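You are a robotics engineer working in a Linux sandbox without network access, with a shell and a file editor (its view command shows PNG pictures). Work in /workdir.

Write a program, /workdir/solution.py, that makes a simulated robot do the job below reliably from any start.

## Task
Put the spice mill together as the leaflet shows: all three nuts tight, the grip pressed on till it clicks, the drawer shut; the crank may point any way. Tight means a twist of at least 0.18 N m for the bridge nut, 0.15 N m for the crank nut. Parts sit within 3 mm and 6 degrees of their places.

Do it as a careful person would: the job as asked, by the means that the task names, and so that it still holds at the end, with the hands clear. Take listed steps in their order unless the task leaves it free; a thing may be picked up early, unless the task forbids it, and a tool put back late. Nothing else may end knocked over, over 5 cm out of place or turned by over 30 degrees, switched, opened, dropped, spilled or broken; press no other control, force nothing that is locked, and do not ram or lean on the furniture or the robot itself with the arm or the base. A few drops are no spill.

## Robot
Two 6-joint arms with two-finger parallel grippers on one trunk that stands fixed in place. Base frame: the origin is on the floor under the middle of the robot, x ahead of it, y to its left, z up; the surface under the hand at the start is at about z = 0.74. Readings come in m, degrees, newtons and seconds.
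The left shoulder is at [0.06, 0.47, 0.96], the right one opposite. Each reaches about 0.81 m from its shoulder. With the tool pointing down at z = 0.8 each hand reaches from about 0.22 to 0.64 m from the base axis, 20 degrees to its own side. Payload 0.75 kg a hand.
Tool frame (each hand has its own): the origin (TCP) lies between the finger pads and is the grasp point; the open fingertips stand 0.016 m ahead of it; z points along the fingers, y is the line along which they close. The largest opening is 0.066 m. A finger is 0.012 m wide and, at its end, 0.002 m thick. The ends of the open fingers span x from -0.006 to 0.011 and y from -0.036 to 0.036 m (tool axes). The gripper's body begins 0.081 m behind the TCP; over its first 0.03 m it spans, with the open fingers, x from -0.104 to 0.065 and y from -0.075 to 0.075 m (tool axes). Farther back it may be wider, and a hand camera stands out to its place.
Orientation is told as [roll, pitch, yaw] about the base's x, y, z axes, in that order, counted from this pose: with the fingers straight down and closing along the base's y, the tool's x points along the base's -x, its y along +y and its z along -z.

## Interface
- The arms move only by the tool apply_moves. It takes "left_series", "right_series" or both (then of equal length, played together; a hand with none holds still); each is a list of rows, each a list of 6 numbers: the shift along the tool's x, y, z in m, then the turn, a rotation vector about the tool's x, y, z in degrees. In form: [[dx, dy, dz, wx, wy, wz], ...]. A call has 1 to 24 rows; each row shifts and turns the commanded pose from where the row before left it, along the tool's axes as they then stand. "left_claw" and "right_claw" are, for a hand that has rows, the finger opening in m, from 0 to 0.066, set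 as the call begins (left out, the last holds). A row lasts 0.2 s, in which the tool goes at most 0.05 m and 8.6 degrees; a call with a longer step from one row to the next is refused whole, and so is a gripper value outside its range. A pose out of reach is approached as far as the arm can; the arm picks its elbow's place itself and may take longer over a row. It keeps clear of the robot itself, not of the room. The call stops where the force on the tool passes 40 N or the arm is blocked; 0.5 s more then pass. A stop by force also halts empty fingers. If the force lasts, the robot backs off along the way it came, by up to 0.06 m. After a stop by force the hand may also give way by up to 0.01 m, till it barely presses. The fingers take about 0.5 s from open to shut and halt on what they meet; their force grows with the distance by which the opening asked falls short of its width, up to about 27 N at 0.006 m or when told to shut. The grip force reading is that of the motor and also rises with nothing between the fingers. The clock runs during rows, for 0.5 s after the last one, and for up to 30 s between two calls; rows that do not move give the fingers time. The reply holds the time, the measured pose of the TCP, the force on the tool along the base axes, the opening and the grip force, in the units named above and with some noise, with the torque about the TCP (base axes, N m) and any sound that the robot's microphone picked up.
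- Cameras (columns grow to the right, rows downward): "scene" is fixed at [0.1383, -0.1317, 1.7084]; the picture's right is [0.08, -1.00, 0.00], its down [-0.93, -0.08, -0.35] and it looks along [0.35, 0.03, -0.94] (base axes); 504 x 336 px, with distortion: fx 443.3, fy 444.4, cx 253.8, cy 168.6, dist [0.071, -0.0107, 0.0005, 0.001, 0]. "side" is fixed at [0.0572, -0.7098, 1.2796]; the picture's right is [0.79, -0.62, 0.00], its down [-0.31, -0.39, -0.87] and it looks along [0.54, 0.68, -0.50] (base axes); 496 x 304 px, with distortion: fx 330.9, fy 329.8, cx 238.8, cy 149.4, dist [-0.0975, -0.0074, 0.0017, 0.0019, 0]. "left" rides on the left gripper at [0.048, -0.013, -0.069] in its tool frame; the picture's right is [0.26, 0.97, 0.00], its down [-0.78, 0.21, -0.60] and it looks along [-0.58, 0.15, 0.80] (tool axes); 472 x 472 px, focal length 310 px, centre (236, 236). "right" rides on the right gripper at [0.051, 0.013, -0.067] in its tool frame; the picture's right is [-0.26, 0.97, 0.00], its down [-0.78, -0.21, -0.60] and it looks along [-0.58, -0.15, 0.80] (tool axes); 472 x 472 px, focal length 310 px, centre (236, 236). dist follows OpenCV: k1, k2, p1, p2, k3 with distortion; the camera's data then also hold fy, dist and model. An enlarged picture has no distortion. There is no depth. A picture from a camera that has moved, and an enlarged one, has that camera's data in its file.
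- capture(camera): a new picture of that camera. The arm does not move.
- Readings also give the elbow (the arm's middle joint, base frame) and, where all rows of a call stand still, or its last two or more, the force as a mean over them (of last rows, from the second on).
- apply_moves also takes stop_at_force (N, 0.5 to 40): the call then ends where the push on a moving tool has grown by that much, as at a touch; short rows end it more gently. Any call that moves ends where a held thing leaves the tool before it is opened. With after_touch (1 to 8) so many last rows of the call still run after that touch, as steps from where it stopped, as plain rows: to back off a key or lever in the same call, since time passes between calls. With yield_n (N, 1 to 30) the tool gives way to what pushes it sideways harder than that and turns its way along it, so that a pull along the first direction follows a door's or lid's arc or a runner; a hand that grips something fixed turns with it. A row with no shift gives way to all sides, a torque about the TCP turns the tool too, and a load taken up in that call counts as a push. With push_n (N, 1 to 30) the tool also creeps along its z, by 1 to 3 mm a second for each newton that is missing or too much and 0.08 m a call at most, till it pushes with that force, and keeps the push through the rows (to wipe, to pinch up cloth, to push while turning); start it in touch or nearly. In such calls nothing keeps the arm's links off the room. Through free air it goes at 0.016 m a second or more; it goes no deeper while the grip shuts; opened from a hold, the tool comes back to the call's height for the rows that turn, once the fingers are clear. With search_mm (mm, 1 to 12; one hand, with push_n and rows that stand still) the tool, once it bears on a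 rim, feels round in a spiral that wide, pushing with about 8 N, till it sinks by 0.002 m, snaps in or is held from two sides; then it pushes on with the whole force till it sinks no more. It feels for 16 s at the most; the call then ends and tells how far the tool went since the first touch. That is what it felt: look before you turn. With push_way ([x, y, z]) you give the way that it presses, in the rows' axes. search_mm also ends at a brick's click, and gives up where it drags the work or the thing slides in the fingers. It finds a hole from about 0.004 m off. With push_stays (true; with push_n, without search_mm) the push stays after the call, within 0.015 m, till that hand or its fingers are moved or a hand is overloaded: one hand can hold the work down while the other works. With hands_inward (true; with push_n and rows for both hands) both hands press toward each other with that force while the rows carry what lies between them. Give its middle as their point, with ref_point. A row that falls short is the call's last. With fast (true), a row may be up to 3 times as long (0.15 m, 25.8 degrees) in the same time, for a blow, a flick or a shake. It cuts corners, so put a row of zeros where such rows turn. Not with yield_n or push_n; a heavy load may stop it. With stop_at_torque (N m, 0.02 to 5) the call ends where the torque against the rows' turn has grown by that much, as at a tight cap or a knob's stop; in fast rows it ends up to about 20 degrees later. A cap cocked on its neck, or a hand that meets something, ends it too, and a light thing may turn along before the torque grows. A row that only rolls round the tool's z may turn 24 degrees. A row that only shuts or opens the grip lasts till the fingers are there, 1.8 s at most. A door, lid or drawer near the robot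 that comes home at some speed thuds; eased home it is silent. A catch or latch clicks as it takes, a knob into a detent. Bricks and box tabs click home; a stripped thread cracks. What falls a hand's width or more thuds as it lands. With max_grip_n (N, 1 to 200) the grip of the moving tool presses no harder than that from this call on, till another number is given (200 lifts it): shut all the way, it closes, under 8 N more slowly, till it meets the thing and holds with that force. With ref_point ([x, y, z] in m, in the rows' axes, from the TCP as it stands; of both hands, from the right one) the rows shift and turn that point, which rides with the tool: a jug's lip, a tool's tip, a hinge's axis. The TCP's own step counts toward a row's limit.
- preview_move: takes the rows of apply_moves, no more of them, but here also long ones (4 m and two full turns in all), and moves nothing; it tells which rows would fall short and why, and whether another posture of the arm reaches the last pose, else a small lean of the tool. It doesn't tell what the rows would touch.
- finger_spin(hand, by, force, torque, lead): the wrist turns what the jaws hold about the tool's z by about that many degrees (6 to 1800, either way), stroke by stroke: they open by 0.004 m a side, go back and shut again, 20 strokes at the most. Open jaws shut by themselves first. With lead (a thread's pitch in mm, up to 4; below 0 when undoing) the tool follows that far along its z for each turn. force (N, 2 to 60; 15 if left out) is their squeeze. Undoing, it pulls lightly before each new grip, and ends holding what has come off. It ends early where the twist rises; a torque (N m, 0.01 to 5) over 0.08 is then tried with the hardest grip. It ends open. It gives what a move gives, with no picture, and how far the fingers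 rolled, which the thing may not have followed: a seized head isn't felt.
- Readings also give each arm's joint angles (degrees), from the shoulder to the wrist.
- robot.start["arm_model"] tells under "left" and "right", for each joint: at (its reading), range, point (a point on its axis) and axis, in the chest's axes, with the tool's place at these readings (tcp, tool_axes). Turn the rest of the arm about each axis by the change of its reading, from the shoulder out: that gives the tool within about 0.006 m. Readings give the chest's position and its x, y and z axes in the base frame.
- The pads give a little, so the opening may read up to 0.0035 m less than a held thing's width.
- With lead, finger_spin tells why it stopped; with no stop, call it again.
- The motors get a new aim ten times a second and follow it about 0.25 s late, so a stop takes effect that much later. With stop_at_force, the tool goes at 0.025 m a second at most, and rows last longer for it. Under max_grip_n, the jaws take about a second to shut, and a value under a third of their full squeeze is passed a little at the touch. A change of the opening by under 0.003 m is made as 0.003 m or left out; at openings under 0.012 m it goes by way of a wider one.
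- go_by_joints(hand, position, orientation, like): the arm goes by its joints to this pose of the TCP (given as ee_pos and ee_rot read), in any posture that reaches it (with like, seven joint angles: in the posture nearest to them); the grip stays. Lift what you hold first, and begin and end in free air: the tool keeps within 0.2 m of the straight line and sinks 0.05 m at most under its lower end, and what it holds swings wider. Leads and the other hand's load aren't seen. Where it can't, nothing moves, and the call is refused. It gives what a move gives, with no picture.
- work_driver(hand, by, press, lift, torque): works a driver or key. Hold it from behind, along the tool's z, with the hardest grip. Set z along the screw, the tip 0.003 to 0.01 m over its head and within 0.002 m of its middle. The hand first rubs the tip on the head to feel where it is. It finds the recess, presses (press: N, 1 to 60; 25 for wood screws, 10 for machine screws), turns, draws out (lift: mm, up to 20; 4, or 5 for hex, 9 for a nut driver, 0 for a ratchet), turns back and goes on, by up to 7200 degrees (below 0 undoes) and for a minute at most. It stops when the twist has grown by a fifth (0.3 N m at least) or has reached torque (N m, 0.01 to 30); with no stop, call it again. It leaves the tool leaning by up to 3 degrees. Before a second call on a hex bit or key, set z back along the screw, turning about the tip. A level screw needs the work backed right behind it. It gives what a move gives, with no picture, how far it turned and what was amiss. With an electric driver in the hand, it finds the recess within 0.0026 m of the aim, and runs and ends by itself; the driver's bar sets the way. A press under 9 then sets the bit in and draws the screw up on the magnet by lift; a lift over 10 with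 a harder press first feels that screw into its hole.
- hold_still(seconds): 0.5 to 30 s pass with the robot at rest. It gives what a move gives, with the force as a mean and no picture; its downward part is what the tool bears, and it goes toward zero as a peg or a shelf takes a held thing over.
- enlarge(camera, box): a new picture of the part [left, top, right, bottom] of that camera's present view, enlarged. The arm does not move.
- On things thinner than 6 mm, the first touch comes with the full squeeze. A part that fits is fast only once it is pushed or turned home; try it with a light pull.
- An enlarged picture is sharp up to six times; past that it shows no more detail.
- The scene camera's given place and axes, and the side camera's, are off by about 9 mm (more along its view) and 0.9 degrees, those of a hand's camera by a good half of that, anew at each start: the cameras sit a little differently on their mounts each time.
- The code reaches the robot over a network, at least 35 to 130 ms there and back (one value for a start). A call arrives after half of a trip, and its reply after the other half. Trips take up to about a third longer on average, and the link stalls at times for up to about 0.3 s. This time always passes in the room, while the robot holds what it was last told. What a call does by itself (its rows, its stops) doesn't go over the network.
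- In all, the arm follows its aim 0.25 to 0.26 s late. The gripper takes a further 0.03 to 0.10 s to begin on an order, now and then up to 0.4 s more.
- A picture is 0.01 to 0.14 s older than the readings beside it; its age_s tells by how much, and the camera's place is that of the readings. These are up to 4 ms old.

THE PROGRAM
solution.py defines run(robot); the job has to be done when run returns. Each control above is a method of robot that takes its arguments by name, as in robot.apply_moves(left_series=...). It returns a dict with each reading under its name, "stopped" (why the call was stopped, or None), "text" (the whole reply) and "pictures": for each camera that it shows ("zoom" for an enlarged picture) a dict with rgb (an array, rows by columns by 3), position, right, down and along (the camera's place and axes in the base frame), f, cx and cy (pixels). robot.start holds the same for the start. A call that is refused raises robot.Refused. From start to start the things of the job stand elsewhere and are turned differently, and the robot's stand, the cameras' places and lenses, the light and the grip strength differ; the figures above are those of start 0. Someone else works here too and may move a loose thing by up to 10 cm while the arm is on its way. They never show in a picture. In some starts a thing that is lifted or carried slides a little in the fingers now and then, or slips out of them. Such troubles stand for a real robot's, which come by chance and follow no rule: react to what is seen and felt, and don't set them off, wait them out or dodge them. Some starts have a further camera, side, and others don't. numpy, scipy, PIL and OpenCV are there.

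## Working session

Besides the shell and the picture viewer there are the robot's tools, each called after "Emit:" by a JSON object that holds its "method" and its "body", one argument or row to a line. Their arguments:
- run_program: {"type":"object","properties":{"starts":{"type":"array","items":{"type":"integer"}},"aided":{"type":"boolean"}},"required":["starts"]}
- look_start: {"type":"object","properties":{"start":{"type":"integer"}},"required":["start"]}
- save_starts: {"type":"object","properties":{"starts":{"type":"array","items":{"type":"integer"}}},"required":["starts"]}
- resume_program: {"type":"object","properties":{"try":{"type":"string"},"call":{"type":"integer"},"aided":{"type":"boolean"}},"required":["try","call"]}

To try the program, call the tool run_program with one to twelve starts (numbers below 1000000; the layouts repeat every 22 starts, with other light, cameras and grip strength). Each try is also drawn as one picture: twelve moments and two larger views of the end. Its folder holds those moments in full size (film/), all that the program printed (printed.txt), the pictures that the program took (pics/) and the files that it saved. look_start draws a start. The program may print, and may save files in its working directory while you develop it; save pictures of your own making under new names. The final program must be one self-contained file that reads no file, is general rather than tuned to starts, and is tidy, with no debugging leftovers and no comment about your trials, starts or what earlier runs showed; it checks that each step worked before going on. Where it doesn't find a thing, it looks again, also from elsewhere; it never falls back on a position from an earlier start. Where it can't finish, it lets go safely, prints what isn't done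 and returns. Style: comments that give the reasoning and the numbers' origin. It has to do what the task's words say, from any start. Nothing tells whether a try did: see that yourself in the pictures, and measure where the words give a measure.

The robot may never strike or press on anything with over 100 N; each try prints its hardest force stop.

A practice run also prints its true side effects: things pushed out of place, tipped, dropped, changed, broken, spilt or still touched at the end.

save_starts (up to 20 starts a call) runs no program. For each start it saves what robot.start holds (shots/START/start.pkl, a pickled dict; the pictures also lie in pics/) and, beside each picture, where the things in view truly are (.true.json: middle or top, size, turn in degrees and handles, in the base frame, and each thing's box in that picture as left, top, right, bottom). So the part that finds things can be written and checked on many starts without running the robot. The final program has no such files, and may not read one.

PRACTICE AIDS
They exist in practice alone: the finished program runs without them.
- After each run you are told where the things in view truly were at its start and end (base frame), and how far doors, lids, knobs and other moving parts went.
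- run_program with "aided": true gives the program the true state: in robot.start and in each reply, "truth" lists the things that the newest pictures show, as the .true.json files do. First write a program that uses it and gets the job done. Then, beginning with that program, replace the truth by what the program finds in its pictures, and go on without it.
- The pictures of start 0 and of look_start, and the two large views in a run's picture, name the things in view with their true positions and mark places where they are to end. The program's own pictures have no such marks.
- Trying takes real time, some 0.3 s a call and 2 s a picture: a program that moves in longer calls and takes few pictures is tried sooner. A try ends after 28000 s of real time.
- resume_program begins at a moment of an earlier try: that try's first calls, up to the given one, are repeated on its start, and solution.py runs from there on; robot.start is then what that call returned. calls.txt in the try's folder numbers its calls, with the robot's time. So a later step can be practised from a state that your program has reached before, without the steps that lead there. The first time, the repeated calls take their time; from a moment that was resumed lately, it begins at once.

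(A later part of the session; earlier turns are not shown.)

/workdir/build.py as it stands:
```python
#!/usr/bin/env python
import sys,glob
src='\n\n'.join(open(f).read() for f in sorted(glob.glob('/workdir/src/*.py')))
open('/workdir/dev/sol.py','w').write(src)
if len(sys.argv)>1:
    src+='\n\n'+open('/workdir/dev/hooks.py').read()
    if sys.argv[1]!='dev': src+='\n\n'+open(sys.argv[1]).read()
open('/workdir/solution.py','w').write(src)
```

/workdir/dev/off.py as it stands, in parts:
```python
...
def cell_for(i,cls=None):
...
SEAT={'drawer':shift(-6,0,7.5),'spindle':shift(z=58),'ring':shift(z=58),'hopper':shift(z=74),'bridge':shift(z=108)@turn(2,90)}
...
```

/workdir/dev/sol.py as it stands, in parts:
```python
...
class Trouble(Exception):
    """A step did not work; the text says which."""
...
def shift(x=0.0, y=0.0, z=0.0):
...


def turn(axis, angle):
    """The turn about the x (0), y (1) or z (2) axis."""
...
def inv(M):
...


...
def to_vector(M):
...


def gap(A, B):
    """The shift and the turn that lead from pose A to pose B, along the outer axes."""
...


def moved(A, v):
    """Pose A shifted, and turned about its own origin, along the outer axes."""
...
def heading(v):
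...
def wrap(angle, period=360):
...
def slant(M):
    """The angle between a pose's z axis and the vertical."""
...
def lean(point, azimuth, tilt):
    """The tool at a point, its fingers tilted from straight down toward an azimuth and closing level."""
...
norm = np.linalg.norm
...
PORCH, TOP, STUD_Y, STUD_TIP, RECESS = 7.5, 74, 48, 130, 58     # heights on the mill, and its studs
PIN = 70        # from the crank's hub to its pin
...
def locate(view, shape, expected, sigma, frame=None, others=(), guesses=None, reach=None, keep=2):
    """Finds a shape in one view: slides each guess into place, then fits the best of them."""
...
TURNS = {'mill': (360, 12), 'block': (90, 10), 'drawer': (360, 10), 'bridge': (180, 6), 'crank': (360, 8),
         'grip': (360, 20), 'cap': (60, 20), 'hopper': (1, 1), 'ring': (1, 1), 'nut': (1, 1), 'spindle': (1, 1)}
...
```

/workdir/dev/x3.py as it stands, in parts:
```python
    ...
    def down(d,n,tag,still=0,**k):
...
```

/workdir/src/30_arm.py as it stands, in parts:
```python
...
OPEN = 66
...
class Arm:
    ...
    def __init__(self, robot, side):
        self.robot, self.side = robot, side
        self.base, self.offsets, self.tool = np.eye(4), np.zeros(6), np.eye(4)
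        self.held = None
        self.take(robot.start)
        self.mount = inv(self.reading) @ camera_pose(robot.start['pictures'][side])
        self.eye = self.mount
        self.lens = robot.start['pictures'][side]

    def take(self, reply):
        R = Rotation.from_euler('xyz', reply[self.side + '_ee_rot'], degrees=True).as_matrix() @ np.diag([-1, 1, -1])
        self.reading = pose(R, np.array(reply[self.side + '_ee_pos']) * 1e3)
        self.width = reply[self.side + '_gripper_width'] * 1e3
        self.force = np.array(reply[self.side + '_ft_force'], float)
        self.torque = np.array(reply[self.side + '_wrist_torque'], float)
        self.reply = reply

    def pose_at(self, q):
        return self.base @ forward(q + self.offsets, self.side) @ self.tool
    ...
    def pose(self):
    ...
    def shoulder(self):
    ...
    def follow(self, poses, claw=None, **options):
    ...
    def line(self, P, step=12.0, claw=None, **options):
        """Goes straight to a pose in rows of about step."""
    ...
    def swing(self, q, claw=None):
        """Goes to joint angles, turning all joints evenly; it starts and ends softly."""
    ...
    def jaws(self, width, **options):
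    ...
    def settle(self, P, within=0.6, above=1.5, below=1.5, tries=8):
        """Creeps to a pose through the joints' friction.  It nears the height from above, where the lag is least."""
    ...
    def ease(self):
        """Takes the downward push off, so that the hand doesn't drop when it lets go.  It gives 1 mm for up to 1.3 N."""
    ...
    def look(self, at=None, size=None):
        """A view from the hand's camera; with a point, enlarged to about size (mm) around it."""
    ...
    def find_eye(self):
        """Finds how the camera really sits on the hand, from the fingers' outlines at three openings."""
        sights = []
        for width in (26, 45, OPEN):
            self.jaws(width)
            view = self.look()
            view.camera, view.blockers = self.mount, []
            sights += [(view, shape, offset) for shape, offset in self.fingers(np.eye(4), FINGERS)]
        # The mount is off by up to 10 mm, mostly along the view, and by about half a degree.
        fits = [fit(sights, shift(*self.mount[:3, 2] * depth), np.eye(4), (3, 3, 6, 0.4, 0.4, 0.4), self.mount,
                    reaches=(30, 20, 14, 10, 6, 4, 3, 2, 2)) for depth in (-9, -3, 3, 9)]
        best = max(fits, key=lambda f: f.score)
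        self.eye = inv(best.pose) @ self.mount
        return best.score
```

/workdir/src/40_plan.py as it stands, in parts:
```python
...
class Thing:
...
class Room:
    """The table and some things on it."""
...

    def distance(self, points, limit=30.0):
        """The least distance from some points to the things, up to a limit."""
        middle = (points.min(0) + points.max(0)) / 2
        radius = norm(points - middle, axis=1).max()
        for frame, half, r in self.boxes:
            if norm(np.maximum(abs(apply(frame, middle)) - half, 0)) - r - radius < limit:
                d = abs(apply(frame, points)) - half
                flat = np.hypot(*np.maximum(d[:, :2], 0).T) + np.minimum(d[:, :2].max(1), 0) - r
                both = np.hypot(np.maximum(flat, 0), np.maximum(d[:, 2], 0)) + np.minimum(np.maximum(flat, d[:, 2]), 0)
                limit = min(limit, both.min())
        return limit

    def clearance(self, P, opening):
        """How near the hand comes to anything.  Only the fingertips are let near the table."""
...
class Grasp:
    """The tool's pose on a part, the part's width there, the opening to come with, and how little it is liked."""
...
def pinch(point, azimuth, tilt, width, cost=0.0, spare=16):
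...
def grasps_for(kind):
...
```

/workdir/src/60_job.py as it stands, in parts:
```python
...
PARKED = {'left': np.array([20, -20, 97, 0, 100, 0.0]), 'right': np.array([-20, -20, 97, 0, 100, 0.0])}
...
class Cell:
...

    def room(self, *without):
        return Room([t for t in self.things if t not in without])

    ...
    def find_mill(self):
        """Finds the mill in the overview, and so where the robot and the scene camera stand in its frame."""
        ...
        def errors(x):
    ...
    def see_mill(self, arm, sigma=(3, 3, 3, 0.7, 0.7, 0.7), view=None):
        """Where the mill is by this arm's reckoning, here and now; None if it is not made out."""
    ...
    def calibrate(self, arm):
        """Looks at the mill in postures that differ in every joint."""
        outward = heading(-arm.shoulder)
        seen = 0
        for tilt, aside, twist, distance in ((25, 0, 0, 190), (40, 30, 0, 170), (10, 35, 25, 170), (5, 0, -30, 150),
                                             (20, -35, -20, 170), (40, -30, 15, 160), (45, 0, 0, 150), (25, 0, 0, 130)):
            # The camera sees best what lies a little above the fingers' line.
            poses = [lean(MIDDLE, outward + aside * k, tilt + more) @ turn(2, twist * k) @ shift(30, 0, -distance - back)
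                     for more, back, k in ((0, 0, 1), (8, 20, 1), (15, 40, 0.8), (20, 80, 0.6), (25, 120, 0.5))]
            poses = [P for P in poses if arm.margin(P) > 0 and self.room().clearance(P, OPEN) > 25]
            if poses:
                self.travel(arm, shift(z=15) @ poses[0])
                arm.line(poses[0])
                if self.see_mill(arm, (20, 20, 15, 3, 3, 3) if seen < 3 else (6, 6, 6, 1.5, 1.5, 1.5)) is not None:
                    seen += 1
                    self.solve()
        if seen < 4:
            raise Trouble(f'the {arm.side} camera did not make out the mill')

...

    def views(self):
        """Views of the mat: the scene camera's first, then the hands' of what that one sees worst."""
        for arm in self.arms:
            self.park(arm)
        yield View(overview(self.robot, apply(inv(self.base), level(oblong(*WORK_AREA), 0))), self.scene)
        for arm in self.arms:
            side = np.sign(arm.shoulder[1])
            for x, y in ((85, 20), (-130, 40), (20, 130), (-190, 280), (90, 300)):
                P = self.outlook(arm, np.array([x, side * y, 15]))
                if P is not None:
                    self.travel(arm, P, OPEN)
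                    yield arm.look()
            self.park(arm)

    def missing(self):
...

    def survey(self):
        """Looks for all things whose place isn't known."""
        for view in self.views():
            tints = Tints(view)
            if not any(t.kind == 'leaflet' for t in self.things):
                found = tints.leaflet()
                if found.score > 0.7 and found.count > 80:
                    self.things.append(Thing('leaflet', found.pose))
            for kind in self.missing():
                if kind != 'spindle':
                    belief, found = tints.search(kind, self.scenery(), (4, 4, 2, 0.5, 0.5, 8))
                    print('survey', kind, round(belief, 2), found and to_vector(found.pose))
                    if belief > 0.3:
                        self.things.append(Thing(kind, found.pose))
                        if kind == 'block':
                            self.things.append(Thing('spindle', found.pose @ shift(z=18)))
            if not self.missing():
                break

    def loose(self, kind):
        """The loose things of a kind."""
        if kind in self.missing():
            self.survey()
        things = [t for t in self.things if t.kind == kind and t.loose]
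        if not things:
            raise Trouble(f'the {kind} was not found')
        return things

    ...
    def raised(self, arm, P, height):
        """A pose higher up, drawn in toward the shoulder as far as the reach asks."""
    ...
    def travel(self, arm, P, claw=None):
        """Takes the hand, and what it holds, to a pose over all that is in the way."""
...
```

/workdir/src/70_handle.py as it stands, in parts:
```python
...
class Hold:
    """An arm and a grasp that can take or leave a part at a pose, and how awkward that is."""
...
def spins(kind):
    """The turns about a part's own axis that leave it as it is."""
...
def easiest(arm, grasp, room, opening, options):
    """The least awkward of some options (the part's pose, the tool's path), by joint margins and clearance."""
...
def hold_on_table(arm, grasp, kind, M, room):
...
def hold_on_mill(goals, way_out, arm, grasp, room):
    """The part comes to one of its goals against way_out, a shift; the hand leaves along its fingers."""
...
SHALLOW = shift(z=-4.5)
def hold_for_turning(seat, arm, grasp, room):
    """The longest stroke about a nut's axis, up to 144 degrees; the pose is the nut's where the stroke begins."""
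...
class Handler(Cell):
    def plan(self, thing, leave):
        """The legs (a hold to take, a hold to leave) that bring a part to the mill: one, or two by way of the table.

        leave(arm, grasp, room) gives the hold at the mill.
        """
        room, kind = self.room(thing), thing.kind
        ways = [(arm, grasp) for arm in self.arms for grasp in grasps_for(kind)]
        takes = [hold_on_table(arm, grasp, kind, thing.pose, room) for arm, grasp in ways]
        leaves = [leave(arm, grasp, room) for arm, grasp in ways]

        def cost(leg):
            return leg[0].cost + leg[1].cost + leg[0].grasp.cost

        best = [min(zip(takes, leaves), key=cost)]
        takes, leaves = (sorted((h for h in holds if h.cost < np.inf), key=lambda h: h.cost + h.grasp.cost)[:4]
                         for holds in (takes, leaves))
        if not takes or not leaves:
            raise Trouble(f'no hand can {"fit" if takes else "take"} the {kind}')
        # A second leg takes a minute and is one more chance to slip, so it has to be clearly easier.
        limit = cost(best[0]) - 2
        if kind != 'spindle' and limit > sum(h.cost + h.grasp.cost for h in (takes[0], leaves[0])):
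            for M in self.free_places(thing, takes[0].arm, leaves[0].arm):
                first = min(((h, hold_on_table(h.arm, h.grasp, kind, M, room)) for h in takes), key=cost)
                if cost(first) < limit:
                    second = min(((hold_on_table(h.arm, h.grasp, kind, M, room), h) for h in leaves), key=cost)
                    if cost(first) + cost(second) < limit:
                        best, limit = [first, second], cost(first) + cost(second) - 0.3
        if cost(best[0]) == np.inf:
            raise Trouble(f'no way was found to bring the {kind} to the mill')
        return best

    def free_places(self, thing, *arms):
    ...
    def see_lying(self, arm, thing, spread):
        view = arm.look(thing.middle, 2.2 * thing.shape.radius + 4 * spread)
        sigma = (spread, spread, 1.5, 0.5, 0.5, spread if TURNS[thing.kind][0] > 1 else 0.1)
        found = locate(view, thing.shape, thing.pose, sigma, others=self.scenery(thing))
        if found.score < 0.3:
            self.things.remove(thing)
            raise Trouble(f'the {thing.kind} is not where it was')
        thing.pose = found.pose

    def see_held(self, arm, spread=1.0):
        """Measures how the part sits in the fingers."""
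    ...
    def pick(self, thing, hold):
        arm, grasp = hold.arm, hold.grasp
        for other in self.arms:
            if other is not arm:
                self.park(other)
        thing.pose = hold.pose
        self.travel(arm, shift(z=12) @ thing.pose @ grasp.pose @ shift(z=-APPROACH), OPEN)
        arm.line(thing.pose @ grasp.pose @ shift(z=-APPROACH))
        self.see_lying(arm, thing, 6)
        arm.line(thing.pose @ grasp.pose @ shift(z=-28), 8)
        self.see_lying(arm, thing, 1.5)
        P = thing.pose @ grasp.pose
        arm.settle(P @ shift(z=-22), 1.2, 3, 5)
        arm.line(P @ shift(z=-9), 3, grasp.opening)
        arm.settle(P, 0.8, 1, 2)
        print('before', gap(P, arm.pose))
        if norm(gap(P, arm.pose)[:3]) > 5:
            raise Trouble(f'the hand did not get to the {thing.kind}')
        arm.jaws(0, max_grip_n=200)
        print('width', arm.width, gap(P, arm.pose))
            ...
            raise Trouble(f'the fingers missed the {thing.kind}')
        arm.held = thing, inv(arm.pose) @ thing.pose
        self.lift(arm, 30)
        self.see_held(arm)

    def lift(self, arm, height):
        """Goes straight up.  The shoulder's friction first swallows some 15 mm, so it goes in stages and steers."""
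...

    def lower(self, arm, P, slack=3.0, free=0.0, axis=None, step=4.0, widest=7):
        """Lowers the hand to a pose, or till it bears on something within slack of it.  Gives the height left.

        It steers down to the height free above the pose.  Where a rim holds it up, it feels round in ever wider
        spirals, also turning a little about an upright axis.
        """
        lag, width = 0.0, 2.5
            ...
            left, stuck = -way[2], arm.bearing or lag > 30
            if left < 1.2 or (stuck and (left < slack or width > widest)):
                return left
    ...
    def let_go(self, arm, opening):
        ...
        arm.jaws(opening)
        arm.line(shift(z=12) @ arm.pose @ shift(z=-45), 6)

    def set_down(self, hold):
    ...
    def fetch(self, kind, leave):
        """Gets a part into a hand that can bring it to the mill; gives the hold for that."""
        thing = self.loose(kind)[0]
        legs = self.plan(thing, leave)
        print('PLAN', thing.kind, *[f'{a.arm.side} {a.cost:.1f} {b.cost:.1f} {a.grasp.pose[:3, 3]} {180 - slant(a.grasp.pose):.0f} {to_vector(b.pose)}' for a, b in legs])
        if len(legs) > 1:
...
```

```bash
cd /workdir && cat > src/80_steps.py <<'E'
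# ---------------------------------------------------------------------------------------------------------------
# Work at the mill: fitting a part into its place and turning nuts
# ---------------------------------------------------------------------------------------------------------------

class Way:
    """How a part goes down onto its seat, by its heights above that.

    It comes in at rise, can catch at the entries, and is lowered to depth; it may stay slack higher than that.
    Where it catches, it is moved about by up to feel.
    """

    def __init__(self, rise, entries, depth, slack=3.0, feel=4.0):
        self.rise, self.entries, self.depth, self.slack, self.feel = rise, entries, depth, slack, feel


WAYS = {
    'spindle': Way(33, (11,), 1.5),             # its pivot meets the floor of the recess
    'ring': Way(112, (16,), 9),                 # the fingertips near the top plate; it slides down the rest
    'hopper': Way(96, (10,), 1.5),              # it goes over the ring
    'bridge': Way(61, (55.5, 36, 22), 1.5),     # the spindle's tip, its shoulder, the studs
    'nut': Way(16, (8,), 2, 8, 2.5),            # a nut comes to rest on its thread, just under the entry
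    'crank': Way(27, (19.5,), 1.5),
    'cap': Way(16, (7.5,), 1.5, 8, 2.5),
    'grip': Way(24, (15.5,), 0, 5, 0),          # feeling about would only drag the crank along
}
PITCH, THREAD = 1.0, 6.3        # of all three nuts, and how far they go from taking the thread to their seats


class Fitter(Handler):
    def see_against_mill(self, arm, thing, sigma, **options):
        """Where the mill is by this arm's reckoning here and now, and a fit of a part on it in the same picture."""
        view = arm.look()
        mill = self.see_mill(arm, view=view)
        mill = np.eye(4) if mill is None else mill
        if thing is self.mill:
            return mill, None
        others = [(t.shape, t.pose if arm.held and t is arm.held[0] else mill @ t.pose)
                  for t in self.things if t.shape and t is not thing]
        guesses = [mill @ thing.pose @ turn(2, a) for a in ((-20, 0, 20) if thing.kind == 'cap' else (0,))]
        return mill, locate(view, thing.shape, mill @ thing.pose, sigma, others=others, guesses=guesses, **options)

    def see_fitted(self, arm, thing, sigma):
        """A fit of a part on the mill, free of the arm's errors."""
        mill, found = self.see_against_mill(arm, thing, sigma)
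        found.pose = inv(mill) @ found.pose
        return found

    def align(self, arm, support):
        """Notes how far the mill, or a part on it, is seen off its place by this arm's reckoning here and now."""
        sigma = (0.4, 0.4, 0.4, 0.6, 0.6, 0.1) if support.kind == 'spindle' else (1.5, 1.5, 0.7, 0.3, 0.3, 2.5)
        self.seen, found = self.see_against_mill(arm, support, sigma, reach=4 if support.kind == 'spindle' else 10)
        if found and found.score > 0.3:
            self.seen = found.pose @ inv(support.pose)

    def insert(self, hold, support):
        """Lowers the held part onto its seat.  Where it is held up, it is lifted and aimed anew."""
        arm, kind = hold.arm, hold.arm.held[0].kind
        way, self.seen = WAYS[kind], np.eye(4)

        def tool(height):
            return self.seen @ shift(z=height) @ hold.pose @ inv(arm.held[1])

        self.travel(arm, self.raised(arm, tool(way.rise), 22))
        arm.line(tool(way.rise + 10), 6)
        for entry in way.entries:
            goal = way.depth if entry == way.entries[-1] else entry - 5
            self.lower(arm, tool(entry + 9), step=10)
            for _ in range(4 if way.feel else 9):
                self.align(arm, support)
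                self.see_held(arm)
                self.lower(arm, tool(entry + 4), step=3)
                arm.settle(tool(entry + 2.5), 0.5, 3, 2, 6)
                left = self.lower(arm, tool(goal), entry - goal - 2, 3, way.feel, self.seen if kind == 'bridge' else None)
                print('  LEFT', kind, entry, round(left, 1), gap(tool(goal), arm.pose))
                if left < way.slack and (kind != 'nut' or self.caught(arm)):
                    break
                self.lift(arm, (tool(entry + 10) - arm.pose)[2, 3])
            else:
                raise Trouble(f'the {kind} did not go into its place')

    def caught(self, arm):
        """Whether the held nut has taken its thread, so that a light pull doesn't lift it."""
        start, pulled = arm.pose, 0
        while arm.force[2] > -6 and pulled < 60:
            arm.line(shift(z=10) @ arm.pose, 5)
            pulled += 10
            print('    pull', gap(start, arm.pose), arm.force)
            if (arm.pose - start)[2, 3] > 4.5:
                return False
        arm.line(shift(z=-pulled) @ arm.pose, 8)
        return True

    def release(self, hold, seat):
        """Lets go of a part on the mill, and checks that it sits within 3 mm and 6 degrees of its seat."""
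        arm, thing = hold.arm, hold.arm.held[0]
        self.let_go(arm, min(hold.grasp.opening, hold.grasp.width + 10))
        thing.pose = seat
        found = self.see_fitted(arm, thing, (1, 1, 3, 2, 2, 3 if TURNS[thing.kind][0] > 60 else 0.1))
        off = gap(seat, found.pose)
        print('  SEATED', thing.kind, round(found.score, 2), found.count, off)
        thing.loose = False

    def stroke(self, hold, torque, fast, press):
        """Shuts the fingers on a nut and turns it down.  Gives the angle, and whether the twist rose to torque."""
        arm, axis = hold.arm, self.seen @ hold.pose
        start = arm.pose
        angles = np.linspace(0, hold.stroke, int(hold.stroke / (15 if fast else 7.5)) + 2)[1:]
        # Three rows stand still while the fingers shut.
        arm.follow([start] * 3 + [axis @ turn(2, -a) @ shift(z=-press) @ inv(axis) @ start for a in angles], 0,
                   fast=fast, stop_at_torque=torque)
        print('    stroke', gap(start, arm.pose)[5].round(), arm.force, arm.torque, round(arm.width, 1))
        if arm.width < hold.grasp.width - 8:
            return 0.0, False
        return -gap(start, arm.pose)[5], 'torque' in (arm.reply['stopped'] or '')

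    def swing_back(self, hold, height):
        """Opens the fingers and takes them back to where a stroke begins, on a nut at a height above its seat."""
        arm, axis = hold.arm, self.seen @ hold.pose
        arm.ease()

        def tool(angle, lift):
            return axis @ turn(2, angle) @ shift(z=height + lift) @ hold.grasp.pose @ SHALLOW

        angle = wrap(heading((inv(axis) @ arm.pose)[:2, 1])) - 90
        # The shoulder's friction can let the hand sag by 15 mm on the way, so it goes back that much higher.
        path = [tool(a, 14) for a in np.linspace(angle, 0, int(-angle / 15) + 2)]
        arm.follow([arm.pose] * 3 + path + [tool(0, lift) for lift in (8, 3, 0)], hold.grasp.opening, fast=True)
        arm.settle(tool(0, 0), 2.5, 3, 3)

    def screw(self, hold, nut, torque=None, press=0):
        """Turns a nut down stroke by stroke, till the twist reaches torque; without one, to just above its seat."""
        arm, seat = hold.arm, pose(None, hold.pose[:3, 3])
        height, stops, low = (nut.pose - seat)[2, 3], 0, 0
        for count in range(int(2.5 * THREAD / PITCH * 360 / hold.stroke) + 10):
            # Weak fingers slip before the twist is reached; then it comes down, but not under the task's figure.
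            asked = max((torque or 0) - max(low - 1200, 0) / 4000, 0.16)
            angle, stopped = self.stroke(hold, asked, low == 0, press)
            height -= PITCH * angle / 360
            self.swing_back(hold, max(height, 0))
            nut.pose = shift(z=max(height, 0)) @ seat
            if count % 4 == 0 or stopped or angle == 0:
                found = self.see_fitted(arm, nut, (0.7, 0.7, 2, 0.5, 0.5, 20 if nut.kind == 'cap' else 0.1))
                print('  HEIGHT', nut.kind, count, round(height, 2), round(found.score, 2), gap(seat, found.pose)[:3], stopped, round(angle), low)
                if found.score > 0.5:
                    height = (found.pose - seat)[2, 3]
                elif angle == 0:
                    self.forget(nut)
                    raise Trouble(f'the {nut.kind} fell off its thread')
            low += angle * (height < 1)
            stops = (stops + 1) * stopped
            if height < 2 and (stops >= 2 if torque else stopped or height < 0.7):
                nut.pose = seat
                return self.withdraw(arm)
            if stops > 3:
                break
        raise Trouble(f'the {nut.kind} did not go down')

    def start_nut(self, hold, support):
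        """Sets the held nut on its thread, where it stays from then on."""
        nut = hold.arm.held[0]
        self.insert(hold, support)
        nut.pose, nut.loose, hold.arm.held = shift(z=THREAD) @ hold.pose, False, None
        return nut

    def reach_nut(self, nut, seat, arms):
        """Brings open fingers to a nut that is on its thread; gives the hold for turning it."""
        room = self.room(nut)
        hold = min((hold_for_turning(seat, arm, grasp, room) for arm in arms for grasp in grasps_for(nut.kind)),
                   key=lambda h: h.cost + h.grasp.cost)
        if hold.cost == np.inf:
            raise Trouble(f'no hand can turn the {nut.kind}')
        if len(arms) > 1:
            self.park(self.other(hold.arm))
        P = shift(z=(nut.pose - seat)[2, 3]) @ hold.pose @ hold.grasp.pose @ SHALLOW
        self.travel(hold.arm, shift(z=24) @ P, hold.grasp.opening)
        self.align(hold.arm, self.mill)
        self.lower(hold.arm, self.seen @ P, step=6)
        hold.arm.settle(self.seen @ P, 2, 2, 2)
        return hold

    def teamwork(self, M):
        """With the crank at a pose: a hold that steadies it and leaves the other hand most room to turn the cap.

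        The open fingers stand astride the crank's end, which keeps it from turning but leaves it free to rise.
        """
        fixed = [t for t in self.things if t.kind not in ('crank', 'cap')]
        best = Hold(np.inf, None, None, M)
        for holder in self.arms:
            for tilt in (76, 68, 60, 52, 45):
                grasp = pinch((62, 0, 3), 180, tilt, 14, spare=12)
                P = M @ grasp.pose
                hold = easiest(holder, grasp, Room(fixed), grasp.opening, [(M, [P, shift(z=35) @ P])])
                if hold.cost + 0.4 < best.cost:
                    room = Room([*fixed, Thing('crank', M), Thing('hand', P)])
                    hold.cost += min(hold_for_turning(CAP_SEAT, self.other(holder), g, room).cost + g.cost
                                     for g in grasps_for('cap'))
                    best = min(best, hold, key=lambda h: h.cost)
        return best

    def see_crank(self, arm, crank):
        """Finds which way the crank points."""
        found = self.see_fitted(arm, crank, (2, 2, 2, 1, 3, 5))
        print('  CRANK', round(found.score, 2), to_vector(found.pose))
        crank.pose = CRANK_SEAT @ turn(2, heading(found.pose[:2, 0]))

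    def steady(self, crank, hold):
        """Puts a hand astride the crank and brings it to the hold's heading.  The hand stays, in the other's way."""
        arm = hold.arm
        self.park(self.other(arm))
        self.travel(arm, shift(z=45) @ crank.pose @ hold.grasp.pose, 40)
        arm.line(shift(z=32) @ crank.pose @ hold.grasp.pose, 6)
        crank.pose = crank.pose @ SAGGING
        self.see_crank(arm, crank)
        self.lower(arm, crank.pose @ hold.grasp.pose, step=8)
        arm.jaws(hold.grasp.opening)
        arm.settle(hold.pose @ hold.grasp.pose, 2, 3, 3)
        crank.pose = hold.pose
        self.things.append(Thing('hand', arm.pose))

    def push(self, arm, P, step=5.0):
        """Moves the hand toward the mill's back, to a pose or till something holds it.  Gives the way left."""
        lag = 0.0
        while True:
            start = arm.pose
            way = gap(start, P)
            left = way[0]
            print('    push', gap(P, arm.pose), round(lag, 1), arm.force)
            if left < 1 or lag > 14:
                arm.line(shift(-lag) @ start, 6)
                return left
            way *= 1 if lag < 7 else 0
            way[0] = min(step, left + 0.5)
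            # Raising the hand would first wind up the shoulder's friction, and then lift it too far.
            way[2] = 0 if arm.bearing else min(way[2], 0)
            arm.line(moved(start, way), step / 2.5)
            lag = max(lag + way[0] - (arm.pose - start)[0, 3], 0)
E
cat > src/90_job.py <<'E'
# ---------------------------------------------------------------------------------------------------------------
# The leaflet's steps.  Each can be begun again after a mishap.
# ---------------------------------------------------------------------------------------------------------------

DRAWER_SEAT, BRIDGE_SEAT = shift(-6, 0, PORCH), shift(z=108) @ turn(2, 90)
NUT_SEATS = shift(0, STUD_Y, 122), shift(0, -STUD_Y, 122)
CRANK_SEAT, CAP_SEAT = shift(z=144), shift(z=156)
SAGGING = shift(z=0.4) @ turn(1, 5.5)       # the crank, till the cap clamps it
# The twists to stop at, well over the task's 0.18 and 0.15 N m; the fingers slip at about 0.35.
NUT_TWIST, CAP_TWIST = 0.26, 0.22


class Job(Fitter):
    def fitted(self, kind, seat=None):
        """The part of a kind that is on the mill, or on the thread over a seat; None if there is none."""
        for thing in self.things:
            if thing.kind == kind and not thing.loose and (seat is None or norm((thing.pose - seat)[:2, 3]) < 5):
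                return thing

    def find_bearings(self):
        for arm in self.arms:
            arm.swing(PARKED[arm.side], OPEN)
        self.find_mill()
        self.survey(by_hand=False)
        for arm in self.arms:
            self.calibrate(arm)
            self.park(arm)
        if self.missing():
            self.survey()

    def start_drawer(self):
        """Slides the drawer a third of the way in, as far as the fingers on its sides allow."""
        # Its back dips a little, so that it feels the porch and stays well under the lintel.
        begun = shift(-52, 0, PORCH + 1.5) @ turn(1, 3)
        hold = self.fetch('drawer', partial(hold_on_mill, [begun], (-42, 0, 0)))
        arm, self.seen = hold.arm, np.eye(4)

        def tool(x, z=0):
            return self.seen @ shift(x, 0, z) @ begun @ inv(arm.held[1])

        self.travel(arm, tool(-52, 40))
        self.lower(arm, tool(-46, 12), step=10)
        for _ in range(3):
            self.align(arm, self.mill)
            self.see_held(arm)
            arm.settle(tool(-42, 6), 1, 3, 3)
            self.lower(arm, tool(-38, -0.5), step=3, feel=0)
            if self.push(arm, tool(0), 4) < 8:
                self.lower(arm, tool(0, -2), step=2, feel=0)
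                return self.release(hold, shift(-52, 0, PORCH))
            arm.line(tool(-46, 3), 5)
            self.lift(arm, 9)
        raise Trouble('the drawer did not go into its opening')

    def shut_drawer(self):
        """Pushes on its front with the fingers astride the knob."""
        drawer = self.fitted('drawer')
        room = self.room(drawer)
        grasps = [Grasp(lean((-36, 0, 12), 0, tilt) @ shift(z=-16), 17, 26, abs(tilt - 52) / 30) for tilt in (45, 52, 60)]
        hold = min((hold_on_mill([DRAWER_SEAT], (-60, 0, 0), arm, grasp, room) for arm in self.arms for grasp in grasps),
                   key=lambda h: h.cost + h.grasp.cost)
        if hold.cost == np.inf:
            raise Trouble('no hand can push the drawer')
        arm = hold.arm
        self.park(self.other(arm))
        self.travel(arm, shift(-14, 0, 35) @ drawer.pose @ hold.grasp.pose, hold.grasp.opening)
        self.align(arm, self.mill)
        self.lower(arm, self.seen @ shift(-12) @ drawer.pose @ hold.grasp.pose, step=8)
        left = self.push(arm, self.seen @ shift(8) @ DRAWER_SEAT @ hold.grasp.pose, 6)
        arm.line(shift(-40, 0, 30) @ arm.pose, 8)
        drawer.pose = DRAWER_SEAT
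        found = self.see_fitted(arm, drawer, (3, 1, 0.5, 0.5, 0.5, 1))
        print('  SHUT', left, round(found.score, 2), gap(DRAWER_SEAT, found.pose))

    def place(self, kind, seat, support=None):
        goals = [shift(z=WAYS[kind].depth) @ seat @ turn(2, a) for a in spins(kind)]
        hold = self.fetch(kind, partial(hold_on_mill, goals, (0, 0, WAYS[kind].rise - WAYS[kind].depth)))
        hold.pose = shift(z=-WAYS[kind].depth) @ hold.pose
        self.insert(hold, support or self.mill)
        self.release(hold, hold.pose)

    def fit_nut(self, seat, torque):
        nut = self.fitted('nut', seat)
        if nut:
            hold = self.reach_nut(nut, seat, self.arms)
        else:
            hold = self.fetch('nut', partial(hold_for_turning, seat))
            nut = self.start_nut(hold, self.mill)
        self.screw(hold, nut, torque)

    def fit_crank(self):
        """The crank is laid so that it points where a hand can steady it."""
        teams = [self.teamwork(CRANK_SEAT @ turn(2, a)) for a in range(105, 256, 15)]
        print('  TEAMS', [(round(heading(t.pose[:2, 0])), round(t.cost, 1)) for t in teams])
        least = min(team.cost for team in teams)

        def leave(arm, grasp, room):
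            holds = [hold_on_mill([team.pose], (0, 0, WAYS['crank'].rise), arm, grasp, room) for team in teams]
            for hold, team in zip(holds, teams):
                hold.cost, hold.team = hold.cost + team.cost - least, team
            return min(holds, key=lambda h: h.cost)

        if least == np.inf:
            raise Trouble('no hand can steady the crank')
        hold = self.fetch('crank', leave)
        crank, self.team = hold.arm.held[0], hold.team
        self.insert(hold, self.fitted('spindle'))
        self.release(hold, hold.pose @ SAGGING)
        crank.pose = hold.pose

    def fit_cap(self):
        """The spindle would turn along with the cap, so the other hand steadies the crank meanwhile."""
        crank, cap, holder = self.fitted('crank'), self.fitted('cap'), self.team.arm
        turner = self.other(holder)

        def leave(arm, grasp, room):
            if arm is holder:
                return Hold(np.inf, arm, grasp, None)
            return hold_for_turning(CAP_SEAT, arm, grasp, room + Room([Thing('hand', self.team.pose @ self.team.grasp.pose)]))

        hold = None if cap else self.fetch('cap', leave)
        try:
            self.steady(crank, self.team)
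            if cap:
                hold = self.reach_nut(cap, CAP_SEAT, [turner])
            else:
                cap = self.start_nut(hold, self.fitted('spindle'))
            # Till the crank is clamped, only the spindle's friction holds it; a push of 8 mm, some 6 N, is enough.
            self.screw(hold, cap, CAP_TWIST, press=8)
        finally:
            self.clear(turner)
            self.things = [t for t in self.things if t.kind != 'hand']
            holder.jaws(40)
            self.lift(holder, 32)
        self.see_crank(holder, crank)

    def fit_grip(self):
        crank = self.fitted('crank')
        seat = crank.pose @ shift(PIN, 0, 9.7)
        goals = [seat @ turn(2, a) for a in spins('grip')]
        hold = self.fetch('grip', partial(hold_on_mill, goals, (0, 0, WAYS['grip'].rise)))
        arm = hold.arm
        self.insert(hold, crank)
        # It clicks at about 16 N; the arm gives some 2 mm for each newton.
        arm.heard = ''
        for _ in range(14):
            way = gap(arm.pose, self.seen @ hold.pose @ inv(arm.held[1])) / 2
            way[2] = -6
            arm.line(moved(arm.pose, way), 2)
            print('    press', way, arm.force, arm.heard)
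            if 'snap' in arm.heard or 'click' in arm.heard or arm.force[2] > 32:
                break
        clicked = 'snap' in arm.heard or 'click' in arm.heard
        self.release(hold, hold.pose)
        if not clicked:
            raise Trouble('the grip did not click')

    def steps(self):
        return [
            ('find the mill and its parts', self.find_bearings),
            ('put the drawer in', self.start_drawer),
            ('shut the drawer', self.shut_drawer),
            ('stand the spindle in the body', partial(self.place, 'spindle', shift(z=RECESS))),
            ('put the ring burr on', partial(self.place, 'ring', shift(z=RECESS))),
            ('put the hopper on', partial(self.place, 'hopper', shift(z=TOP))),
            ('put the bridge on', partial(self.place, 'bridge', BRIDGE_SEAT)),
            # One nut tightened alone would tip the bridge over the hopper's rim.
            ('run the first bridge nut down', partial(self.fit_nut, NUT_SEATS[0], None)),
            ('tighten the second bridge nut', partial(self.fit_nut, NUT_SEATS[1], NUT_TWIST)),
            ('tighten the first bridge nut', partial(self.fit_nut, NUT_SEATS[0], NUT_TWIST)),
            ('put the crank on', self.fit_crank),
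            ('tighten the crank nut', self.fit_cap),
            ('press the grip on', self.fit_grip),
        ]

    def clear(self, arm):
        """Takes a hand away from wherever it is, with what it holds, and parks it."""
        if abs(arm.joints - PARKED[arm.side]).max() > 6:
            if arm.held:
                self.lift(arm, 30)
            elif self.room().clearance(arm.pose, arm.width) < 15:
                self.withdraw(arm)
            self.park(arm)

    def recover(self):
        """Empties and parks both hands."""
        for arm in self.arms:
            try:
                if arm.held:
                    self.lift(arm, 30)
                    self.set_down(arm.taken)
            except Trouble as trouble:
                print(f'While putting a part back, {trouble}.')
            if arm.held is None and arm.width < 55:
                arm.jaws(arm.width + 10)
        for arm in self.arms:
            self.clear(arm)

    def work(self, steps):
        """Does the steps in order, each with up to five attempts.  Gives those that are left."""
        for i, (name, step) in enumerate(steps):
            for _ in range(5):
                try:
                    step()
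                    break
                except (Trouble, self.robot.Refused) as trouble:
                    print(f'Trying to {name}: {trouble}.')
                    self.recover()
            else:
                return steps[i:]
        return []


def run(robot):
    job = Job(robot)
    left = job.work(job.steps())
    job.recover()
    print('Not done: ' + '; '.join(name for name, _ in left) + '.' if left else 'The mill is put together.')
E
python - <<'E'
def sub(p,*pairs):
    p='/workdir/src/'+p; s=open(p).read()
    for a,b in pairs:
        assert a in s,(p,a)
        s=s.replace(a,b)
    open(p,'w').write(s)
sub('30_arm.py',("        self.held = None\n","        self.held, self.heard = None, ''\n"),
("        self.reply = reply\n","        self.reply = reply\n        self.heard += reply.get('heard') or ''\n"))
sub('40_plan.py',("    def distance(self, points","""    def __add__(self, other):
        both = Room([])
        both.boxes = self.boxes + other.boxes
        return both

    def distance(self, points"""))
sub('60_job.py',("    def room(self, *without):","""    def other(self, arm):
        return self.arms[arm is self.arms[0]]

    def room(self, *without):"""),
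("""        outward = heading(-arm.shoulder)
""","""        outward = heading(-arm.shoulder)
        # The fingers stand out best against the plain mat.
        for x, y in ((-150, 100), (-120, 220), (-60, 300), (-180, 20)):
            self.travel(arm, lean((x, y * np.sign(arm.shoulder[1]), 300), outward, 0))
            if arm.find_eye() > 0.6:
                break
        else:
            raise Trouble(f'the {arm.side} camera did not make out its fingers')
"""),
("        self.eye = ","        self.eye = ") if 0 else ("    def views(self):","    def views(self, by_hand):"),
("""        for arm in self.arms:
            side = np.sign""","""        for arm in self.arms if by_hand else ():
            side = np.sign"""),
("    def survey(self):","    def survey(self, by_hand=True):"),("self.views():","self.views(by_hand):"),
("if kind == 'block':","if kind == 'block' and 'spindle' in self.missing():"),
("    def loose(self, kind):",'''    def forget(self, thing):
        """A part is not where it was thought to be; the spindle may have been moved with its block."""
        self.things = [t for t in self.things if t is not thing and (thing.kind, t.kind) != ('spindle', 'block')]

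    def loose(self, kind):'''))
sub('30_arm.py',("        return best.score","        print('eye', best.score, self.eye[:3, 3])\n        return best.score"))
sub('70_handle.py',("            self.things.remove(thing)\n","            self.forget(thing)\n"),
("""        for other in self.arms:
            if other is not arm:
                self.park(other)
""","        self.park(self.other(arm))\n"),
("        arm.held = thing, inv(arm.pose) @ thing.pose\n","        arm.held, arm.taken = (thing, inv(arm.pose) @ thing.pose), Hold(0, arm, grasp, thing.pose)\n"),
("def lower(self, arm, P, slack=3.0, free=0.0, axis=None, step=4.0, widest=7):","def lower(self, arm, P, free=0.0, step=4.0, feel=4.0, axis=None):"),
("or till it bears on something within slack of it.","or till it bears on something."),
("(left < slack or width > widest)","(left < 3 or width > feel)"),
("it feels round in ever wider\n        spirals, also","it feels round in\n        spirals up to feel wide, also"),
("        arm.line(shift(z=12) @ arm.pose @ shift(z=-45), 6)\n","        self.withdraw(arm)\n\n    def withdraw(self, arm):\n        arm.line(shift(z=12) @ arm.pose @ shift(z=-45), 6)\n"),
("""        thing = self.loose(kind)[0]
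        legs = self.plan(thing, leave)
""","""        plans = [(*self.plan(thing, leave), thing) for thing in self.loose(kind)]
        cost, legs, thing = min(plans, key=lambda plan: plan[0])
        if cost == np.inf:
            raise Trouble(f'no way was found to bring the {kind} to the mill')
"""),
("""            raise Trouble(f'no hand can {"fit" if takes else "take"} the {kind}')
""","            return np.inf, []\n"),
("""        if cost(best[0]) == np.inf:
            raise Trouble(f'no way was found to bring the {kind} to the mill')
        return best
""","        return sum(cost(leg) + 2 for leg in best), best\n"),
("leave(arm, grasp, room) gives the hold at the mill.","leave(arm, grasp, room) gives the hold at the mill.  The legs come with their cost."))
E
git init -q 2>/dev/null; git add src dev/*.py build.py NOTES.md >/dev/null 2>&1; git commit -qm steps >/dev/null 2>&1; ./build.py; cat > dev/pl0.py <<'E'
from off import *
import io,contextlib
class Stop(Exception): pass
class Dry(Job):
    def fetch(s,kind,leave):
        plans=[(*s.plan(t,leave),t) for t in s.things if t.kind==kind and t.loose]; cost,legs,t=min(plans,key=lambda p:p[0])
        s.line+=f'|{kind[:3]} '
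        if cost==np.inf:
            room=s.room(t); tk=min(hold_on_table(a,g,kind,t.pose,room).cost for a in s.arms for g in grasps_for(kind)); lv=min(leave(a,g,room).cost for a in s.arms for g in grasps_for(kind))
            s.line+=f'XX{tk:.0f},{lv:.0f}'; raise Stop(t,None)
        for a,b in legs: s.line+=f'{a.arm.side[0].upper()}{180-slant(a.grasp.pose):.0f}:{a.cost:.1f},{b.cost:.1f}'
        if legs[-1][1].stroke: s.line+=f'/{legs[-1][1].stroke}'
        raise Stop(t,legs[-1][1])
    def park(s,arm): raise Stop(None,None)
def dry(i):
    c=cell_for(i,Dry); c.line=f'{i:2d} '; t0=time.time(); nuts=list(NUT_SEATS)
    for name,step in c.steps()[1:]:
        try:
            with contextlib.redirect_stdout(io.StringIO()): step()
        except Trouble as e: c.line+='|XX '+str(e)
        except Stop as e:
            t,h=e.args
            if t:
                t.loose=False; t.pose=nuts.pop(0) if t.kind=='nut' else CAP_SEAT if t.kind=='cap' else SEAT.get(t.kind) if t.kind in SEAT else h.pose if h else CRANK_SEAT@turn(2,165)
                if t.kind=='crank': c.team=h.team if h else c.teamwork(t.pose); c.line+=f'@{heading(t.pose[:2,0]):.0f}'
        except AttributeError as e: c.line+='|--'
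    print(c.line,f'{time.time()-t0:.0f}s',flush=True)
if __name__=='__main__':
    from multiprocessing import Pool
    Pool(2).map(dry,list(map(int,sys.argv[1:])) or range(20),1)
E
cd dev; export OMP_NUM_THREADS=1 OPENBLAS_NUM_THREADS=1; time python pl0.py
```

```text
 0 |dra L20:0.4,0.4R20:0.2,0.3|XX no hand can push the drawer|spi R30:0.0,0.0|rin R30:1.3,1.0|hop R14:0.1,0.2|bri R10:0.2,0.8|nut R10:0.0,1.2/90|nut R20:0.2,0.4/144|cra R10:0.7,0.2@165|cap R20:0.5,0.4/144|gri R70:0.1,0.4 35s
 1 |dra L20:0.5,0.3|XX no hand can push the drawer|spi L20:0.0,0.0|rin L20:0.3,0.8|hop L14:0.1,0.3|bri XXinf,0|nut L20:0.0,0.4/138|nut R30:0.6,0.7/120|cra XXinf,0@165|cap L30:0.4,0.5/132|gri XXinf,0 42s
 2 |dra L20:0.3,0.4R38:0.5,0.5|XX no hand can push the drawer|spi L52:0.4,1.1|rin R30:0.0,1.5|hop L53:0.6,0.7|bri R45:1.6,1.4|nut L45:0.7,3.2/48|nut R38:0.9,0.9/108|cra R45:1.2,0.4@165|cap R30:0.4,1.8/72|gri R60:0.5,0.5 20s
 3 |dra XX0,0|XX no hand can push the drawer|spi R30:0.0,0.0|rin R30:0.4,1.0|hop R14:0.3,0.4|bri R30:0.9,1.8|nut R52:1.7,4.6/36|nut R20:0.2,1.0/102|cra R38:0.8,0.7@150|cap R30:0.4,0.9/108|gri R40:0.3,0.0 15s
 4 |dra R30:0.5,0.9|XX no hand can push the drawer|spi L45:0.4,0.1|rin L52:0.6,1.6|hop L40:0.4,0.2|bri XXinf,1|nut R20:0.0,0.0L45:0.6,1.4/84|nut R30:0.5,1.4/84|cra L38:0.6,0.3@120|cap R45:0.6,2.7/54|gri R50:0.4,0.2 19s
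 5 |dra R30:1.0,1.5|XX no hand can push the drawer|spi L30:0.0,0.0|rin L30:0.6,0.9|hop L17:0.2,0.5|bri R45:0.7,1.7|nut L20:0.3,1.0/102|nut R38:0.5,0.9/108|cra L30:0.5,0.3@180|cap R10:0.0,0.0L30:0.4,1.4/84|gri R35:0.7,0.5 27s
 7 |dra L10:0.3,1.6|XX no hand can push the drawer|spi L30:0.3,0.0|rin L30:0.2,0.9|hop L17:0.2,0.5|bri L38:0.6,1.2|nut L30:0.1,0.8/114|nut R38:0.5,0.9/108|cra R30:0.5,0.4@-150|cap L30:0.5,1.4/84|gri R40:0.4,0.0 25s
 6 |dra L10:0.7,1.1|XX no hand can push the drawer|spi L20:0.0,0.0|rin L20:0.0,0.7|hop L14:0.2,0.3|bri XXinf,0|nut L20:0.3,0.4/144|nut R20:0.3,0.4/144|cra R20:0.6,0.3@-165|cap R10:0.1,0.2L20:0.2,0.4/144|gri XXinf,0 54s
 8 |dra XX0,inf|XX no hand can push the drawer|spi L45:0.5,0.1|rin L52:0.6,1.6|hop L40:0.4,0.2|bri R20:0.0,0.3R52:1.7,2.1|nut R20:0.3,0.0L45:0.6,1.4/84|nut R38:0.6,1.1/96|cra L38:0.6,0.3@120|cap R45:0.6,2.7/54|gri L40:0.9,0.0 18s
10 |dra L10:0.0,0.4R30:0.0,0.9|XX no hand can push the drawer|spi L45:0.3,0.1|rin R45:0.6,1.2|hop L40:0.5,0.2|bri XXinf,1|nut L45:0.6,1.4/84|nut R38:0.5,1.1/96|cra R30:0.6,1.0@-120|cap R30:0.4,0.1L45:0.6,3.2/48|gri R70:0.4,0.6 17s
 9 |dra L20:0.5,0.2|XX no hand can push the drawer|spi L20:0.0,0.0|rin L20:0.5,0.8|hop L14:0.1,0.4|bri R10:0.0,0.3L30:0.9,1.1|nut L30:0.4,0.6/126|nut R45:0.6,1.4/84|cra R45:0.6,0.4@-150|cap R20:0.1,0.0L20:0.0,1.1/96|gri L90:0.3,0.8 25s
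11 |dra L20:0.4,0.5R30:0.1,0.4|XX no hand can push the drawer|spi R30:0.1,0.0|rin R20:0.0,0.8|hop L40:0.4,0.3|bri R10:0.1,0.2R30:0.6,1.1|nut L45:0.6,1.4/84|nut R20:0.4,0.7/120|cra R20:0.4,0.7@180|cap R30:0.4,0.7/120|gri R110:0.9,0.9 29s
12 |dra L20:0.4,0.5L20:0.4,0.3|XX no hand can push the drawer|spi L20:0.0,0.3|rin L30:0.6,0.9|hop L17:0.3,0.4|bri L30:0.2,1.3|nut R20:0.0,0.0L20:0.0,0.9/108|nut R38:0.6,0.9/108|cra L20:0.6,1.3@150|cap R45:0.8,1.6/78|gri XXinf,0 29s
13 |dra R20:0.9,0.2|XX no hand can push the drawer|spi L52:0.4,1.7|rin L20:0.0,0.0R20:0.0,0.8|hop L14:0.1,0.1R14:0.2,0.3|bri R20:0.2,1.0|nut R20:0.2,3.8/42|nut R20:0.5,0.4/144|cra R10:0.8,0.6@150|cap R20:0.0,0.4/144|gri R40:0.4,0.2 23s
15 |dra R30:0.3,0.9|XX no hand can push the drawer|spi L45:0.4,0.1|rin L52:0.6,1.6|hop L40:0.5,0.3|bri R10:0.5,0.2R52:1.7,2.3|nut R20:0.0,0.0L45:0.6,1.4/84|nut R38:0.5,1.1/96|cra L38:0.6,0.3@120|cap R45:0.5,2.7/54|gri R90:0.1,0.9 18s
14 |dra L20:0.5,0.3|XX no hand can push the drawer|spi L20:0.0,0.0|rin L20:0.0,0.8|hop L14:0.1,0.3|bri R45:1.1,1.3|nut R20:0.3,0.0L20:0.0,0.4/144|nut R38:0.6,0.9/108|cra L30:0.5,2.0@-120|cap R20:0.5,0.0L30:0.5,1.2/90|gri XXinf,0 40s
16 |dra R30:0.5,1.2|XX no hand can push the drawer|spi L30:0.0,0.0|rin L30:0.5,0.9|hop L14:0.1,0.8|bri R45:0.7,1.5|nut L20:0.4,0.9/108|nut R38:0.5,0.9/108|cra R30:0.5,0.4@-150|cap R20:0.1,0.0L30:0.4,1.1/96|gri R35:1.5,0.5 29s
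17 |dra L10:1.1,1.1|XX no hand can push the drawer|spi L20:0.1,0.0|rin L20:0.0,0.8|hop L14:0.2,0.3|bri R45:0.6,1.3|nut L30:0.1,0.4/144|nut R30:0.4,1.4/84|cra XXinf,0@165|cap R45:0.6,2.3/60|gri R40:0.4,0.0 36s
18 |dra XX0,inf|XX no hand can push the drawer|spi L45:0.5,0.1|rin L52:0.6,1.5|hop L40:0.4,0.1|bri R45:2.7,1.2|nut R20:0.5,0.0L45:0.6,1.1/96|nut R38:0.6,1.1/96|cra R20:0.2,0.2L38:0.5,0.3@120|cap R45:0.6,2.7/54|gri R45:0.1,0.6 21s
19 |dra XXinf,0|XX no hand can push the drawer|spi L20:0.0,0.0|rin L10:0.3,0.5|hop L14:0.1,0.3|bri R20:1.5,0.9|nut R20:0.0,0.2L20:0.2,0.4/144|nut R20:0.6,0.4/138|cra R20:0.3,0.3@-165|cap L30:0.7,1.2/90|gri R40:0.3,0.2 53s
real	5m13.085s
user	9m13.051s
sys	0m0.444s
```

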